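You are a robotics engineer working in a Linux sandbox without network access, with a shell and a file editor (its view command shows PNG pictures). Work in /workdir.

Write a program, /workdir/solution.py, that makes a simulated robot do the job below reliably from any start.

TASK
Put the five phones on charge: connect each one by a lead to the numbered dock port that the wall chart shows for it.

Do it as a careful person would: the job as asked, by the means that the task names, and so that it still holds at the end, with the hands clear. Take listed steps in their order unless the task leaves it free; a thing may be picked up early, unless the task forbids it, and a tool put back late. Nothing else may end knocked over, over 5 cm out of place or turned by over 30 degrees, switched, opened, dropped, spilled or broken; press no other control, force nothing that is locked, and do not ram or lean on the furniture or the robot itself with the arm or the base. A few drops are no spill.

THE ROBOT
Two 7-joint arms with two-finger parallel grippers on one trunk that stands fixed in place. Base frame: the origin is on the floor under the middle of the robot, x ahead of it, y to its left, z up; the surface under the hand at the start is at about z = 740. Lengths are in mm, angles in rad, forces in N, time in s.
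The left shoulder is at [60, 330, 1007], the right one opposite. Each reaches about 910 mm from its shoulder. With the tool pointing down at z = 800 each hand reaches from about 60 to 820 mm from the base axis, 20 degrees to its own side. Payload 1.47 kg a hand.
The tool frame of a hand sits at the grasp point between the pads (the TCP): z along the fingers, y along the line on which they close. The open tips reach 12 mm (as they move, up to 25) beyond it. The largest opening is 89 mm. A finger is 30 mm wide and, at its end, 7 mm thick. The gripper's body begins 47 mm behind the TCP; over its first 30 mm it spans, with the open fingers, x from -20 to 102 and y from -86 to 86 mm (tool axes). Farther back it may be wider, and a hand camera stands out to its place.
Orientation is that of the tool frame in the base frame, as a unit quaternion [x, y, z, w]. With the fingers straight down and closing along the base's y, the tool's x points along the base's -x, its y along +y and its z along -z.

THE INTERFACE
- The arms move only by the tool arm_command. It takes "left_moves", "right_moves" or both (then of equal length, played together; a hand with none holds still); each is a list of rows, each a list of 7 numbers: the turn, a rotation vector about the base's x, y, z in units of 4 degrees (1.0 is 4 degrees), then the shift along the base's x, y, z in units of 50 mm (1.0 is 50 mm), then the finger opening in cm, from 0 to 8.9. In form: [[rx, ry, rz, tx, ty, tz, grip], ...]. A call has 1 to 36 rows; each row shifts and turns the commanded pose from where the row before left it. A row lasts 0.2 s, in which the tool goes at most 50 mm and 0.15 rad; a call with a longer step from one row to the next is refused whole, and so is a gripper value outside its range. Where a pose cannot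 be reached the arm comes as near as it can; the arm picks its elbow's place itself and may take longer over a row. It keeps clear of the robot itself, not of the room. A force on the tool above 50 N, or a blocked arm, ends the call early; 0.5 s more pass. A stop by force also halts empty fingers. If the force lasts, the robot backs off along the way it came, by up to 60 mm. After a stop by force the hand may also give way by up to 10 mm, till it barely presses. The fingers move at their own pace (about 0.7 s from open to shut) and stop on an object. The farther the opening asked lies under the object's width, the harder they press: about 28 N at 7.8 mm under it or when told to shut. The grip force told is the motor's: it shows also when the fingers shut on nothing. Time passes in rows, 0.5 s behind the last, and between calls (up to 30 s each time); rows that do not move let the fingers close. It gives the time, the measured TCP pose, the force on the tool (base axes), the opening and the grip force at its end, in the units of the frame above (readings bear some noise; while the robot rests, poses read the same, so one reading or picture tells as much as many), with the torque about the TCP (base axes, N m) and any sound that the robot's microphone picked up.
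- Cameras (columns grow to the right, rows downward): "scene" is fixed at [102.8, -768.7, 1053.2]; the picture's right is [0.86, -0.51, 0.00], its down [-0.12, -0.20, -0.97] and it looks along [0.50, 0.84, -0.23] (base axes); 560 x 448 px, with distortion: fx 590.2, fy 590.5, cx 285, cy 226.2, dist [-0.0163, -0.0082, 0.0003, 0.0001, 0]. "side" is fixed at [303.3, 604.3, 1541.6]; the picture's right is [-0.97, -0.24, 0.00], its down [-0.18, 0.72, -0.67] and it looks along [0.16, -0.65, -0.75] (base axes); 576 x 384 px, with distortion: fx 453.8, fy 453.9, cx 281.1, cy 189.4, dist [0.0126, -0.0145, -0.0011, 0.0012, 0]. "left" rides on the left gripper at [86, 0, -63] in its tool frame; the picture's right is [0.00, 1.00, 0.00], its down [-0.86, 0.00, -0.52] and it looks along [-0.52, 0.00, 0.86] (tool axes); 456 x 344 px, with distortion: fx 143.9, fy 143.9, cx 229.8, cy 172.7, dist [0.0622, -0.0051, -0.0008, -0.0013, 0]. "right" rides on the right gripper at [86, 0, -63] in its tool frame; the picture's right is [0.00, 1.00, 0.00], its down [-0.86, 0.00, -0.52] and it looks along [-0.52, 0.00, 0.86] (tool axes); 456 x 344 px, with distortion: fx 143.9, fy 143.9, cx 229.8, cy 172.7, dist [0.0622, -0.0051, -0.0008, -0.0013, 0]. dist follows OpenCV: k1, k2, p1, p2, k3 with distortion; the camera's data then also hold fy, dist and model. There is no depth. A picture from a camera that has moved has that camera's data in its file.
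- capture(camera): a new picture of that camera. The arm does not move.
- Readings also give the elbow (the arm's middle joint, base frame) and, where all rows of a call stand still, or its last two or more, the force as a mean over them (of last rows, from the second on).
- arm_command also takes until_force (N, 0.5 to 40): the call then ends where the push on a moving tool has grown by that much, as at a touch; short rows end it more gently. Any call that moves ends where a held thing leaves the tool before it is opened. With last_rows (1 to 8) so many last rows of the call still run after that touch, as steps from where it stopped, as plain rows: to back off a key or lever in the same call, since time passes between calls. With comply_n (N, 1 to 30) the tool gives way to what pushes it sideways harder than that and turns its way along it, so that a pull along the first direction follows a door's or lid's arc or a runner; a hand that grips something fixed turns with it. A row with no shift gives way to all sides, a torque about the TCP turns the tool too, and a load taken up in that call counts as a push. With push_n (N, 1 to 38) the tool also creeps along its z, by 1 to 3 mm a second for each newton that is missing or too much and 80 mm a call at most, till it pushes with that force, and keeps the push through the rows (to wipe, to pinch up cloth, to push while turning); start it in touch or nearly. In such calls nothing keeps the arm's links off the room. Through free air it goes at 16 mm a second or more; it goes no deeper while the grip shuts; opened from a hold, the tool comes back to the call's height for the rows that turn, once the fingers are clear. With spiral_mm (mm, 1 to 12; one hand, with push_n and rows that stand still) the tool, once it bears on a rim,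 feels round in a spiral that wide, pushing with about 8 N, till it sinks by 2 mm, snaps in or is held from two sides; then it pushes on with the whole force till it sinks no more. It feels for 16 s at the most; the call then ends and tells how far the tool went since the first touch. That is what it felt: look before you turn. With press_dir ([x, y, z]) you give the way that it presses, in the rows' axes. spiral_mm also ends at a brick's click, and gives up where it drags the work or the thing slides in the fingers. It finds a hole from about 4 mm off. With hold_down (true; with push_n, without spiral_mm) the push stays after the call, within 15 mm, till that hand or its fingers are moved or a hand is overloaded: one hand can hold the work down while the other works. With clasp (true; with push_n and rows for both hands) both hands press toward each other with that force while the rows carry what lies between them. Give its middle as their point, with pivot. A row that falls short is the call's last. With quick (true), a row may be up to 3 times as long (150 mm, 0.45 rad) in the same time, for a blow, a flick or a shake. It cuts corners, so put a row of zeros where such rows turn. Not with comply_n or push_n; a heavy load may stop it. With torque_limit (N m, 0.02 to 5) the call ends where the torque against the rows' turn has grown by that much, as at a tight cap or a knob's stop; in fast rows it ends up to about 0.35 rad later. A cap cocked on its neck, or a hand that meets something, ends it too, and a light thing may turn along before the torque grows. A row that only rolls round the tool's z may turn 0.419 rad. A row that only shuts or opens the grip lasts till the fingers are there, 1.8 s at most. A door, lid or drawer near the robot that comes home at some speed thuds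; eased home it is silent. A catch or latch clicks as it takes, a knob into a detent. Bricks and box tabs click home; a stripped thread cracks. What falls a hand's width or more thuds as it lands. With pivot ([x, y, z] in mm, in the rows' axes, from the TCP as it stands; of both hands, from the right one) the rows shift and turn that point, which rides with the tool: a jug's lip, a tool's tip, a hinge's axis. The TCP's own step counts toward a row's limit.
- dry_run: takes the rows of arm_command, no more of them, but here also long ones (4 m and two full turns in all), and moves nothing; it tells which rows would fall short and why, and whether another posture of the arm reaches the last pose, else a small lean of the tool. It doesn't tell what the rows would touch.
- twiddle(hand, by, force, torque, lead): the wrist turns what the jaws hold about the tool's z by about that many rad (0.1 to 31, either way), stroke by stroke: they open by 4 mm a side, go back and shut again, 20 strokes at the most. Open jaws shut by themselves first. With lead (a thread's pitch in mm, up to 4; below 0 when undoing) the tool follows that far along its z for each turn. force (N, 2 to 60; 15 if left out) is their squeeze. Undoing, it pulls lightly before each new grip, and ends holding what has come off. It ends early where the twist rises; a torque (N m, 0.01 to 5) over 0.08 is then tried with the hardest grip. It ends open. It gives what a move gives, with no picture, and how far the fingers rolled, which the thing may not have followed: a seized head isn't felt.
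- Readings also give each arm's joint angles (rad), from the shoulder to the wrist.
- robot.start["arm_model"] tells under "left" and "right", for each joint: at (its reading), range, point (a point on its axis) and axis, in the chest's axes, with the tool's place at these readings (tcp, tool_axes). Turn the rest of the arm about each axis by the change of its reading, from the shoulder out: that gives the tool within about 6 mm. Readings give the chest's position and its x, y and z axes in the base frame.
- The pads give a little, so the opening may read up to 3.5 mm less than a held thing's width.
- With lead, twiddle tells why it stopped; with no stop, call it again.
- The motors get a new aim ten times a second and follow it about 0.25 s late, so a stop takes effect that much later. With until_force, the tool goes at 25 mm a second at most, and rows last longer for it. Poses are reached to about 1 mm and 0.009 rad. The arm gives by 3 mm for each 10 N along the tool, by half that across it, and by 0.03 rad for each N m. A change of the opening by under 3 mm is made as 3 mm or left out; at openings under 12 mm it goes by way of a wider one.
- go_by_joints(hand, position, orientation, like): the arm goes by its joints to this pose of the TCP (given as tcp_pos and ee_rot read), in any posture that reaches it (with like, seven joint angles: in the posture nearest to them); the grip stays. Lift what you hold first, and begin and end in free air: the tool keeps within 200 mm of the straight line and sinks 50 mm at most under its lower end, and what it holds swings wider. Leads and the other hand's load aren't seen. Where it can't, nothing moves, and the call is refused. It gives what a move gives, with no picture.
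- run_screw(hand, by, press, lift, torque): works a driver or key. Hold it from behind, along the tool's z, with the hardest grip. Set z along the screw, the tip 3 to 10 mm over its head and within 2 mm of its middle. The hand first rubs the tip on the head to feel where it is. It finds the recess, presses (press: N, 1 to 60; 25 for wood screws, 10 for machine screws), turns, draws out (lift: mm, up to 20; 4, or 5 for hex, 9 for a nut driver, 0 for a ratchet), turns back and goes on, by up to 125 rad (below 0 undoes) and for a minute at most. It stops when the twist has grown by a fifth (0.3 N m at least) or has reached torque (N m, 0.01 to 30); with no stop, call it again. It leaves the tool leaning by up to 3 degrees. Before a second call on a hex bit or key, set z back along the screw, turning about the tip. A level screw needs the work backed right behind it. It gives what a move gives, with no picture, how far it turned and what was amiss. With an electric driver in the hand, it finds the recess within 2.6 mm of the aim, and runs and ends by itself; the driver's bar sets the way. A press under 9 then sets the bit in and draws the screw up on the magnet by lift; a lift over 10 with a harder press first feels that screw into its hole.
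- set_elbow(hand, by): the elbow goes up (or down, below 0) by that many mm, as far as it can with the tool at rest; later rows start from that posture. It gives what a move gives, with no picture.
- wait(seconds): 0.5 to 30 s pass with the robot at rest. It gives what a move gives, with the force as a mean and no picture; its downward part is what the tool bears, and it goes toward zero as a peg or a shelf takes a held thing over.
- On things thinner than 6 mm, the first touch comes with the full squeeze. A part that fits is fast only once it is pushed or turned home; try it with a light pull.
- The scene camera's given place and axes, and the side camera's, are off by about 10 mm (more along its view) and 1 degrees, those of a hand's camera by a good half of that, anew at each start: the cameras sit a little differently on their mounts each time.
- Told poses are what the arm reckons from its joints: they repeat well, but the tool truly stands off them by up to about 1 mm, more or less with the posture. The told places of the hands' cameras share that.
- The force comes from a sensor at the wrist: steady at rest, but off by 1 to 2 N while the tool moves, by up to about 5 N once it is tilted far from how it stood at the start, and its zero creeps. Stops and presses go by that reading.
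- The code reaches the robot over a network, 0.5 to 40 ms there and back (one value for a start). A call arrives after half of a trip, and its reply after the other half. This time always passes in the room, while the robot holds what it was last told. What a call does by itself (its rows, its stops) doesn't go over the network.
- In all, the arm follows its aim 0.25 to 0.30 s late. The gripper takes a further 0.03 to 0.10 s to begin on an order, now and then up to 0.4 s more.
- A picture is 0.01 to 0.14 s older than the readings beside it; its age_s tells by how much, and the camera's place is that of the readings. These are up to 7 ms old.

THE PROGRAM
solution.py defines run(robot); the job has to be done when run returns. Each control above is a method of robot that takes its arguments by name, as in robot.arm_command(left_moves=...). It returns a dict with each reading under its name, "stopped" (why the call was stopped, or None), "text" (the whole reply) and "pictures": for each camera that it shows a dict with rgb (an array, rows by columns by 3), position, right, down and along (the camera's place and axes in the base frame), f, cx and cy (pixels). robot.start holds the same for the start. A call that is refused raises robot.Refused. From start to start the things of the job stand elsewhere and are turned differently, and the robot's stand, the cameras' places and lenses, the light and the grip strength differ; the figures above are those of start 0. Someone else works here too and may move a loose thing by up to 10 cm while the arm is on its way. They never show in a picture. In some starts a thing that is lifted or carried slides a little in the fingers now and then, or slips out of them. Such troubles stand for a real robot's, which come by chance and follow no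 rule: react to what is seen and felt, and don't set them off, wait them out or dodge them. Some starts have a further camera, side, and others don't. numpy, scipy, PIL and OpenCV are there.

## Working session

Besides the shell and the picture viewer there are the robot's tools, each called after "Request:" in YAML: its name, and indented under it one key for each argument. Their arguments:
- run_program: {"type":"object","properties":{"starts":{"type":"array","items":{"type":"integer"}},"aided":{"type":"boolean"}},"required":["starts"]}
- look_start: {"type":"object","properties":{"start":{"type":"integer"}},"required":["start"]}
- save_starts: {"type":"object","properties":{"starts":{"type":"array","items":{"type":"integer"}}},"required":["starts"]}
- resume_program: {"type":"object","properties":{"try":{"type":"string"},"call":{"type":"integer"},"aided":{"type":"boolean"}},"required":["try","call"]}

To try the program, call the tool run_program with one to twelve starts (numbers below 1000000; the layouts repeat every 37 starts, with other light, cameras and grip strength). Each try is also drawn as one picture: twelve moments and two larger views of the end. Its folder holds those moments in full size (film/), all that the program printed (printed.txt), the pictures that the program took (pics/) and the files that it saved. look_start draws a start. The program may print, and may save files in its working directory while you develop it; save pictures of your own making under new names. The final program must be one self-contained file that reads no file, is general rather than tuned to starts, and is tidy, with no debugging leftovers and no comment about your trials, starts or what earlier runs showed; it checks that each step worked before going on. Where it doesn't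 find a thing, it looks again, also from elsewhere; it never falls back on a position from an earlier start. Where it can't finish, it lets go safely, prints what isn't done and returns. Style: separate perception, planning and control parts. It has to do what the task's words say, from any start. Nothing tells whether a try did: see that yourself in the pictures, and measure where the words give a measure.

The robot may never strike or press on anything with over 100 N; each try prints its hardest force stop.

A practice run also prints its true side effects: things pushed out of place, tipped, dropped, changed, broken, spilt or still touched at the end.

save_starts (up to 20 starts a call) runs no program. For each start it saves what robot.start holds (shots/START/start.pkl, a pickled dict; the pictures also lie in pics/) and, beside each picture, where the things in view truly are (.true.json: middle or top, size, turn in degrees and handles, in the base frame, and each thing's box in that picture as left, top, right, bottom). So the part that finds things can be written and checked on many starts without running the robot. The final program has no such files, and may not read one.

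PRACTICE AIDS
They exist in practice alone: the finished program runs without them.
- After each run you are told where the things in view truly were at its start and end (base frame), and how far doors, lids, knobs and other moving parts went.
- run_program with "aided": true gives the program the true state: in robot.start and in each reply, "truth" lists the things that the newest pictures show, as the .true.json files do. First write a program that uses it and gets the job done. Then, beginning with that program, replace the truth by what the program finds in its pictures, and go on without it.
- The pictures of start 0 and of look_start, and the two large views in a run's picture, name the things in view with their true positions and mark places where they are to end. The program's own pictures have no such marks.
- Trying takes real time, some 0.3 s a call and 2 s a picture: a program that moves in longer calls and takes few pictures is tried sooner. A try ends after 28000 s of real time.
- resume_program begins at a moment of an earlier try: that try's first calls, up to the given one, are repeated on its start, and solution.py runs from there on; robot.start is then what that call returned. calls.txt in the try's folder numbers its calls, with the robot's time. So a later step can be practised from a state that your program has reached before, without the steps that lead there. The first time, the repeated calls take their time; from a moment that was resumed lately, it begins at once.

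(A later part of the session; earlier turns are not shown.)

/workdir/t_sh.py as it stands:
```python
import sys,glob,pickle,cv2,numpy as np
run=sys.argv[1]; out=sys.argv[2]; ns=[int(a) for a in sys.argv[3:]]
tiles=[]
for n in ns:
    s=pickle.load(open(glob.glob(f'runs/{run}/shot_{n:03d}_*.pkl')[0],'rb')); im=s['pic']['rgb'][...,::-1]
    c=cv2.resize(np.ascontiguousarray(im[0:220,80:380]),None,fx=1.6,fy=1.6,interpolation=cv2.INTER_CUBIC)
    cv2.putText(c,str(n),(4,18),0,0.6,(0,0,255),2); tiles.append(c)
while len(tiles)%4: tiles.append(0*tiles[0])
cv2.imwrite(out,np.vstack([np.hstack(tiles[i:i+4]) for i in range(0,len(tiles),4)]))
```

```bash
cd /workdir && python sm.py '045*' | cut -c1-230
```

```text
== 045_start328
S16
TANGLE pi/pu:288,129 pu/pi:182,192 pi/pu:364,344 pi/pu:84,352 gr/pu:240,240 pu/gr:296,178? pi/pi:98,98?
 blw[-125 208]#24 grw#25
grR [-72 -155.8] #26 I [-104 -219] -37 0.62 err [0 -3] 0 RELAY to [-72 -167.8] rest 0.0 w 9.2
 bls#27 puw#28 pus#29
piW [-72 0] #30 I [-78 -46] -18 0.77 err [0 -1] -180 RELAY to [-72 0] rest 0.2 w 16.0
piS [-72 -52] #31 #32 I [-102 -67] -54 0.77 err [1 -1] -180 RELAY to [-72 -52] rest 0.0 w 12.4
grW [-72 -104] #33 I [-70 -133] -14 0.74 err [0 -2] 0 RELAY to [-72 -104] rest 0.1 w 16.0
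 whw#34 whs#35 S36
TANGLE pi/pu:257,180 pu/pi:226,204 pi/pu:147,290 pi/pu:323,320 pi/pi:102,102
TANGLE comb piS/piW piS/puS piS/puW piW/puS puW/piW
piS [-55 -67.6] #44 I [-72 -50] -22 0.78 err [0 -1] -180 RELAY to [-55 -67.6] rest 0.2 w 12.4
piW [-110 -41.6] #45 I [-64 -2] 19 0.83 err [-0 -1] -179 RELAY to [-105 -13.6] rest 0.3 w 16.0
piS [-55 -5.2] #46 #47 I [-99 -55] -21 0.78 err [-0 -2] -180 RELAY to [-45 14.8] rest 0.3 w 12.4 SWAPPED
piS [-55 -15.6] #48 I [-45 15] 0 0.82 err [0 -1] 179
 pus[-105 42.4]#49
piS [-55 46.8] #50 #51 I [-80 15] -9 0.8 err [0 -2] -180 RELAY to [-45 70.8] rest 0.2 w 12.4 SWAPPED
piS [-55 36.4] #52 I [-45 71] 0 0.87 err [0 -0] -180 RELAY to [-45 60.4] rest 0.2 w 12.4
puW [-110 62.4] #53 I [-99 86] 20 0.86 RELAY to [-105 94.4] rest -0.2 w 16.0 c 1 run [6]
piS [-55 98.8] #54 I [-52 62.5] -5 0.87 err [0 -0] -180 RELAY to [-55 122.8] rest 0.2 w 12.4 SWAPPED
piW [-55 -67.6] #55 I [-74 -21] -17 0.79 err [1 -1.7] -180 RELAY to [-55 -63.6] rest 0.1 w 16.0
 pus[-105 -1.6]#56
piW [-55 -5.2] #57 I [-53 -63] -23 0.82 err [-0 -2.5] -180 RELAY to [-55 30.8] rest 0.1 w 16.0 SWAPPED
puW [-55 67.6] #58 I [-105 93] 19 0.9 RELAY to [-115 59.6] rest -0.6 w 16.7 c 46 run [-95 8]
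piW [-110 41.6] #59 I [-52 30] 10 0.79 err [0 -2] -180 RELAY to [-155 29.6] rest 0.0 w 16.0
puW [-55 5.2] #60 I [-115 57] 1 0.88 RELAY to [-55 5.2] rest 0.0 w 16.0 run [42] SWAPPED
piW [-72 104] #61 I [-153 29] -4 0.7 err [0 -0] -179 S62
puS [-72 -52] #66 I [-89 -6.1] 15 0.8 RELAY to [-72 -52] rest -0.2 w 12.4 run [-24]
piW [-125 103] #67 I [-153 29] -3 0.87 err [0 -0] -180 S68
piW [-98 113] #72 I [-154 29] -3 0.87 err [1 0] -180 RELAY to [-115 105.3] rest 1.7 w 16.0 c 89 run [6]
piS [-72 52] #73 #74 I [-139 76] -26 0.83 err [0 0] -180 RELAY to [-72 52] rest -0.1 w 12.4 c 1
piW [-72 104] #75 #76 I [-94 100] 36 0.9 err [1 -1] -179 RELAY to [-72 104] rest -0.2 w 16.0 S77
TANGLE pi/pi:106,106
 grR#85 puS#86 puW#87 grW#88
piS #89 I [-72 51] -10 0.85 err [0 -0] -179 GRIP rest 0.2 w 12.4 SEATED (0, 0) [6.3 -1.3 0.1]
 blS#90
piW #91 I [-37 113] 39 0.88 err [0 -0] -180 [738.0, 755.0] GRIP rest 0.2 w 16.0 PUSH jammed (0, 1.4) [11 -0.9 -1.4] S92
 blw[-125 208]#96
piW #97 I [-64 114.3] 45 0.88 err [0 -0.8] -180 [738.0, 755.0] GRIP rest 0.1 w 16.0 PUSH jammed (0, 0) [11 -0.9 -1.3] !!#783 heard: pop S98
piW #108 I [-67 104] 27 0.82 err [1 -0] -180 [737.0, 759.0] GRIP rest 0.0 w 16.0 PUSH rim (-2.8, 0) [-3.6 -3.2 0.6] S109
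 whS#113 whW#114 blW#115
piW #116 #117 I [-22 115] 21 0.41 err [-0 -0.9] 179 [738.0, 756.0] RELAY to [-132 104] CORD [-81 87] rest -0.1 w 2.3 S118
piW #122 I [-105 90] 79 0.81 err [-0 -0] 177 [737.0, 765.0] RELAY to [-165 124] rest -0.2 w 16.0 run [-12]
piW #123 #124 I [-169 137] 63 0.84 err [-0 -0] -180 [739.0, 754.0] GRIP rest -0.3 w 16.4 PUSH rim (-2.8, 0) [-3.2 -3.6 -0.9] S125
piW #129 I [-145 135] 42 0.85 err [-0 -1] 178 [739.0, 754.0] GRIP rest -0.4 w 16.0 run [-6 0] PUSH rim (-2.8, 0) [-3.4 -3.8 -0.4] S130
piW #134 I [-122 131] 49 0.8 err [0 -1] -175 [737.0, 762.0] GRIP rest -0.2 w 16.4 run [-12 -0] PUSH rim (-2.8, 0) [-3.2 -1.3 0.3] S135
piW #139 I [-146 131] 42 0.8 err [-0 -0] -180 [738.0, 756.0] GRIP rest -0.4 w 14.4 c 15 S140
piW #144 I [-114 139] 41 0.84 err [-1 -0] -172 [737.0, 763.0] GRIP rest -0.2 w 16.4 run [-31.8 -1.3] PUSH rim (-2.8, 0) [-3.6 -2.7 -0.8] S145
piW #149 I [-175 122] 92 0.75 err [-1 0.5] -177 [737.0, 766.0] GRIP rest -0.5 w 16.4 PUSH rim (-2.8, 0) [-3.8 -3.4 -0.3] S150
piW #154 I [-129 159] 49 0.89 err [-0 -0] -179 [738.0, 759.0] GRIP rest 3.0 w 9.2 c 8 S155
piW #159 I [-132 155] 40 0.82 err [0 -1] -180 [739.0, 755.0] GRIP rest -0.5 w 16.0 PUSH rim (-2.8, 0) [-3 -3.7 -0.8] S160
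Stopped: GiveUp('dev abort') Not seen to be home: whS. Not seen to be home: whW. Not seen to be home: blW. Not done: piW.
REAL 4238 cpu 130
== 045_start365
S16
TANGLE pi/pu:288,128 pu/pi:180,192 pi/pu:364,341 pi/pu:84,350 gr/pu:240,239 gr/pu:180,290? pi/pi:98,98
 blw[-115 224]#24 grw#25 grr[-82 -167.8]#26 bls#27 puw#28 pus#29
piW [-72 0] #30 I [-77 -47] -16 0.83 err [-0 -0] 179 RELAY to [-72 0] rest -0.1 w 16.1
piS [-72 -52] #31 #32 I [-101 -70] -52 0.8 err [0 -0] -180 RELAY to [-72 -52] rest 0.1 w 12.4
 grw#33 whw#34 whs#35 blw[-125 208]#36 S37
TANGLE pi/pu:260,177 pu/pi:228,201 pi/pu:146,290? pi/pu:326,324 pi/pi:98,98
TANGLE comb piS/piW piS/puS piS/puW piW/puS puW/piW
piS [-55 -67.6] #45 I [-73 -49] -25 0.84 err [0 -1] -180 RELAY to [-55 -67.6] rest 0.2 w 12.4
piW [-110 -41.6] #46 I [-65 -2.8] 18 0.86 err [0 -0] -179 RELAY to [-105 -13.6] rest 0.0 w 16.1
piS [-55 -5.2] #47 #48 I [-99 -56] -21 0.83 err [0 -0] -179 RELAY to [-45 14.8] rest -0.2 w 12.4 SWAPPED
piS [-55 -15.6] #49 I [-45 14] -1 0.86 err [-0 -0] -180
 pus[-105 42.4]#50
piS [-55 46.8] #51 #52 I [-83 14] -11 0.84 err [1 -0.3] -179 RELAY to [-45 66.8] rest -0.2 w 12.4 c 1 SWAPPED
piS [-55 36.4] #53 I [-44 67] 0 0.8 err [1 -0] -180
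puW [-110 62.4] #54 I [-99 87] 20 0.86 RELAY to [-115 102.4] rest -0.6 w 16.1 run [24]
piS [-55 98.8] #55 #56 I [-57 67] -4 0.82 err [1 -0] -180 RELAY to [-75 130.8] rest -0.2 w 12.4 SWAPPED
piW [-55 -67.6] #57 I [-75 -22] -17 0.85 err [0 -0] -180 RELAY to [-55 -63.6] rest -0.1 w 16.1
 pus[-105 -5.6]#58
piW [-55 -5.2] #59 I [-55 -63.4] -21 0.85 err [0 -0] -180 RELAY to [-55 26.8] rest -0.1 w 16.1 SWAPPED
puW [-55 67.6] #60 I [-114 100] 26 0.9 RELAY to [-125 63.6] rest -0.4 w 17.1 c 15 run [-87 5] S61
puW [-55 67.6] #65 I [-126 60] 1 0.86 S66
puW [-55 67.6] #70 I [-126 61] 1 0.85 RELAY to [-125 103.6] rest -0.3 w 16.1 c 80 run [-87 -1] !!#463 stopped in row 8 (left hand): the held t
piW [-110 41.6] #71 I [-52 27] 8 0.75 err [0 -0] 179 RELAY to [-145 29.6] rest -0.4 w 16.1
puW [-55 5.2] #72 I [-109 57] -2 0.86 [740.0, 750.0] RELAY to [-55 -2.8] rest -0.1 w 16.1 run [42 -0] SWAPPED
piW [-72 106] #73 I [-106 20] 9 0.86 err [1 0] -179 [740.0, 750.0] RELAY to [-122 118] rest -0.6 w 16.1 run [36]
puS [-72 -52] #74 I [-95 -19] 14 0.88 RELAY to [-72 -52] rest 0.0 w 12.4 run [-24]
piS [-72 52] #75 I [-96 88] 11 0.84 err [1 0] -180 RELAY to [-72 52] rest -0.2 w 12.4
piW [-72 104] #76 I [-106 114] 48 0.89 err [1 -0.6] -180 RELAY to [-72 104] rest -0.4 w 16.1 S77
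TANGLE pi/pi:106,106?
 grR#85 puS#86
puW #87 I [-61 4] 2 0.82 GRIP rest 0.1 w 16.1 SEATED (0, 1.4) [7.3 -0 0.5]
 grW#88
piS #89 I [-71 52] -2 0.81 err [1 -0] -180 GRIP rest -0.2 w 12.4 SEATED (0, 0) [6.2 -0.4 -0.9]
 blS#90
piW #91 I [-38 117] 37 0.89 err [1 -0] -179 [739.0, 754.0] GRIP rest -0.4 w 16.1 SEATED (0, 1.4) [8.6 -1 -1]
 blW#92 whS#93 whW#94
REAL 1970 cpu 105
== 045_start402
S16
TANGLE pi/pu:288,127 pu/pi:182,194 pi/pu:362,342 pi/pu:86,350 gr/pu:240,239 pu/gr:295,178 pi/pi:98,98?
 blw[-125 208]#24 bls#25 puw#26 pus#27 grw#28
grR [-72 -156] #29 I [-105 -218] -37 0.64 err [4 -0.5] 0 RELAY to [-72 -156] rest 0.1 w 9.4
piW [-72 0] #30 I [-78 -46] -18 0.79 err [0 -0] -180 RELAY to [-72 0] rest -0.7 w 15.8
piS [-72 -52] #31 #32 I [-102 -66] -53 0.79 err [1 -1] -180 RELAY to [-72 -52] rest -0.4 w 12.2
 whw#33 whs#34 grw#35 S36
TANGLE pi/pu:254,178 pu/pi:226,200 pi/pu:150,282 pi/pu:320,318 pi/pi:101,101?
TANGLE comb piS/piW piS/puS piS/puW piW/puS puW/piW
piS [-55 -67.6] #44 I [-72 -50.9] -20 0.79 err [0 -0] -180 RELAY to [-55 -67.6] rest -0.3 w 12.2
piW [-110 -41.6] #45 I [-64 -2] 19 0.82 err [0 0] -180 RELAY to [-105 -13.6] rest -0.2 w 15.8
piS [-55 -5.2] #46 #47 I [-100 -56] -21 0.79 err [0 -0] -180 RELAY to [-55 14.8] rest 0.0 w 12.2 SWAPPED
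piS [-55 -15.6] #48 I [-55 13] 0 0.78 err [0 1] -180 RELAY to [-45 12.4] rest 0.1 w 12.2
 pus[-105 42.4]#49
piS [-55 46.8] #50 #51 I [-80 12] -10 0.79 err [0 0] -180 RELAY to [-45 66.8] rest -0.1 w 12.2 SWAPPED
piS [-55 36.4] #52 I [-45 66] 0 0.81 err [0 1] 179
puW [-110 62.4] #53 I [-98 86] 21 0.83 RELAY to [-115 102.4] rest 0.0 w 15.8 run [24]
piS [-55 98.8] #54 I [-57 67] -5 0.81 err [0 0] -180 RELAY to [-75 130.8] rest 0.1 w 12.2 SWAPPED
piW [-55 -67.6] #55 I [-77 -21] -17 0.8 err [0 0] -180 RELAY to [-55 -63.6] rest -0.4 w 15.8
 pus[-105 -5.6]#56
piW [-55 -5.2] #57 I [-56 -63] -21 0.8 err [1 0] -180 RELAY to [-55 26.8] rest -0.1 w 15.8 SWAPPED
puW [-55 67.6] #58 I [-114 100] 26 0.84 RELAY to [-55 67.6] rest -0.1 w 17.3 run [-95 7] S59
puW [-55 67.6] #63 I [-58 64] -1 0.81 RELAY to [-95 43.6] rest 0.0 w 15.8 c 1 run [42 -0]
piW [-110 41.6] #64 I [-33 23] 10 0.81 err [0 1] -180 RELAY to [-145 25.6] rest -0.2 w 15.8
puW [-55 5.2] #65 I [-103 44] -9 0.79 RELAY to [-55 -2.8] rest 0.0 w 15.8 c 3 SWAP FAILED
puS [-72 -52] #66 #67 I [-90 -15] 11 0.83 RELAY to [-72 -52] rest 0.1 w 13.0 run [-34 0]
piW [-98 103] #68 I [-110 7] -3 0.59 err [0 0] -179 RELAY to [-148 55] rest -0.1 w 15.8 run [6 -0]
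piW [-72 107.9] #69 I [-142 55] 24 0.68 err [0 0] -179 RELAY to [-102 115.9] rest -0.1 w 2.9 run [-63 2] S70
puW [-72 0] #74 I [-18 45] -54 0.83 [740.0, 751.0] RELAY to [-122 -10.3] CORD [-40 75] rest -1.0 w 2.5 S75
piS [-72 52] #79 I [-50 146] 30 0.88 err [0 0] -180 RELAY to [-72 52] rest -0.2 w 12.2 run [24]
puS [-72 -52] #80 I [-103 -26] 5 0.81 RELAY to [-72 -52] rest -0.2 w 12.2 run [30 -0]
piW [-72 104] #81 #82 I [-72 105] 24 0.84 err [0 0] -180
 puw#83 S84
TANGLE
grR #92 I [-72 -155.2] 0 0.57 err [2 -0] 0 GRIP rest 0.3 w 9.4 SEATED (0, 0) [13 -0.9 -0.9]
 puS#93 puW#94 grW#95
piS #96 I [-72 51] 0 0.81 err [0 0] 179 GRIP rest -0.1 w 12.2 SEATED (0, 0) [7.1 0.2 -0.8]
 blS#97
piW #98 I [-55 105] 51 0.88 err [1 0] -180 GRIP rest 0.0 w 15.8 SEATED (0, 0) [7.9 0.2 -0.4]
 blW#99 whS#100 whW#101
REAL 2089 cpu 106
== 045_start439
S16
TANGLE pi/pu:289,130 pu/pi:182,194 pi/pu:364,342 pi/pu:86,350? gr/pu:239,239? pu/gr:295,176? pi/pi:98,98?
 blw[-125 208]#24 grw#25 grr#26 bls#27 puw#28 pus#29
piW [-72 0] #30 I [-77 -47] -18 0.83 err [0 -0] -180 RELAY to [-72 0] rest 0.1 w 16.1
piS [-72 -52] #31 #32 I [-102 -65] -54 0.81 err [0 -0] -180 RELAY to [-72 -52] rest -0.1 w 12.2
 grw#33 whw#34 whs#35 S36
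TANGLE pi/pu:258,178 pu/pi:230,196 pi/pu:146,288 pi/pu:324,322 pi/pi:98,98
TANGLE comb piS/piW piS/puS piS/puW piW/puS puW/piW
piS [-55 -67.6] #44 I [-72 -50] -25 0.83 err [-0 -0] -180 RELAY to [-55 -67.6] rest -0.1 w 12.2
piW [-110 -41.6] #45 I [-64 -1] 19 0.83 err [0 1] -180 RELAY to [-105 -13.6] rest 0.0 w 16.1
piS [-55 -5.2] #46 #47 I [-99 -56] -20 0.8 err [0 -0] 179 RELAY to [-55 14.8] rest 0.0 w 12.2 SWAPPED
piS [-55 -15.6] #48 I [-55 14] -1 0.83 err [0 0] -180 RELAY to [-45 12.4] rest 0.2 w 12.2
 pus[-105 42.4]#49
piS [-55 46.8] #50 #51 I [-84 10] -10 0.83 err [0 1] -180 RELAY to [-45 66.8] rest 1.4 w 12.2 c 3 SWAPPED
piS [-55 36.4] #52 I [-45 67.1] 0 0.86 err [-0 -0] -180
puW [-110 62.4] #53 I [-98 87] 20 0.87 RELAY to [-115 102.4] rest 0.1 w 16.1 run [24]
piS [-55 98.8] #54 #55 I [-58 66] -5 0.86 err [0 0] -180 RELAY to [-65 126.8] rest 0.0 w 12.2 SWAPPED
piW [-55 -67.6] #56 I [-77 -21] -17 0.83 err [0 0.4] -180 RELAY to [-55 -63.6] rest -0.1 w 16.1
 pus[-105 -1.6]#57
piW [-55 -5.2] #58 I [-55 -62] -22 0.84 err [-0 -0] -180 RELAY to [-55 30.8] rest -0.3 w 16.1 SWAPPED
puW [-55 67.6] #59 I [-115 99.5] 22 0.9 S60
puW [-55 67.6] #64 I [-115 99] 22 0.88 RELAY to [-125 63.6] rest 0.0 w 17.1 c 21 run [6] S65
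puW [-55 67.6] #69 I [-125 61] 1 0.86 RELAY to [-125 103.6] rest 0.3 w 16.1 c 105
piW [-110 41.6] #70 I [-55 30] -2 0.78 err [1 1] -179 RELAY to [-115 41.6] rest -0.1 w 16.1
puW [-55 5.2] #71 I [-124 101] 7 0.87 RELAY to [-145 77.2] CORD [-220 86.7] rest 0.3 w 2.4 c 16 S72
puW [-55 5.2] #76 I [-146 97] 13 0.87 RELAY to [-55 13.2] rest 0.2 w 16.1 run [-68 0.6] SWAPPED
piW [-125 133.6] #77 I [-111 41.3] 6 0.87 err [0 0] -180 RELAY to [-135 129.6] rest 0.1 w 16.1 run [18]
piS [-72 52] #78 #79 I [-116 128] 22 0.91 err [0 -0] -180 S80
 pus#84
piS [-72 52] #85 I [-117 128] 22 0.93 err [1 -0] -180 S86
piS [-72 52] #90 I [-116 128] 22 0.93 err [0 -0] -180 RELAY to [-125 88.6] CORD [-212 113] rest 2.3 w 0.0 c 29 S91
piS [-72 52] #95 I [-117 128.3] 22 0.93 err [0 -0] -180 RELAY to [-125 88.3] CORD [-212 112] rest 1.3 w 0.0 c 26 S96
piW [-98 140] #100 I [-135 135.4] 32 0.95 err [0 0.1] 179 [740.0, 750.0] S101
piW [-98 140] #105 I [-135 135] 32 0.94 err [0 0] 179 [740.0, 750.0] S106
piW [-98 144] #110 I [-135 135] 32 0.94 err [0 0] 179 [740.0, 750.0] RELAY to [-155 180] CORD [-209 116] rest -0.1 w 2.1 c 18 S111
TANGLE pi/pi:58,58
 grR#123 puS#124 puW#125 grW#126
piS #127 I [-147 155] -147 0.79 err [4 6] -56 RELAY to [-122 52] rest -0.2 w 0.0 run [48] S128
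piW [-72 104] #132 I [-121 192.2] 5 0.94 err [1 0.2] -180 S133
piS #137 I [-117 178] 7 0.93 err [-0 -0] 178 S138 MISSING piS ?[-118. 178.5 4.9]
blS #152 I [-92 207] -35 0.92 err [9 -1] 26 RELAY to [-62 196] rest -0.3 w 12.9 run [48 -0] MISSING piS ?[-121. 176.5 4.9]
blS #153 #154 I [-84 196] -2 0.92 [739.0, 752.0] GRIP rest 1.2 w 12.2 c 15 SEATED (0, 0) [8.3 0.1 -0.7] S155
piW [-72 104] #159 I [-133 187] 22 0.92 err [0 0] -180 RELAY to [-62 152] rest -0.1 w 16.1 run [48 -0]
piW [-72 104] #160 I [-71 152] 4 0.9 err [-0 0] -180 RELAY to [-112 152] rest 0.2 w 16.1 run [-24]
piW [-72 104] #161 I [-111 151] 6 0.9 err [0 -0] -180 RELAY to [-132 152] rest 0.0 w 16.1 c 4
piS #162 I [-113 178] 10 0.88 err [0 -0] -180 RELAY to [-72 52] rest 0.3 w 12.2 run [18]
piS #163 I [-66 51] -11 0.85 err [0 -0] -180 [739.0, 751.0] GRIP rest 0.0 w 12.2 SEATED (0, 0) [8.7 0.8 -0.9]
piW #164 #165 I [-57 135] 60 0.76 err [0 -0] -179 GRIP rest 0.2 w 16.1 run [-32 0] !!#1031 stopped in row 5 (left hand): the force PUSH jammed (0, 0) [-0.6 -0.8 -11.9] S166
Stopped: GiveUp('dev abort') Not done: whS. Not done: whW. Not seen to be home: blS. Not done: blW. Not seen to be home: puS. Not seen to be home: puW. Not seen to be home: piS. Not done: piW. Not seen to be home: grR. Not seen to
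REAL 2423 cpu 165
```

```bash
cd /workdir && python t_sh.py 045_start328 tmp/a.png 61 67 72 74 76 78 83 89 90 91 97 108 122 124 129 134; python t_sh.py 045_start439 tmp/b.png 59 64 69 70 71 76 77 79 100 132 153 159 162 163 165 167
```

```text
(no output)
```

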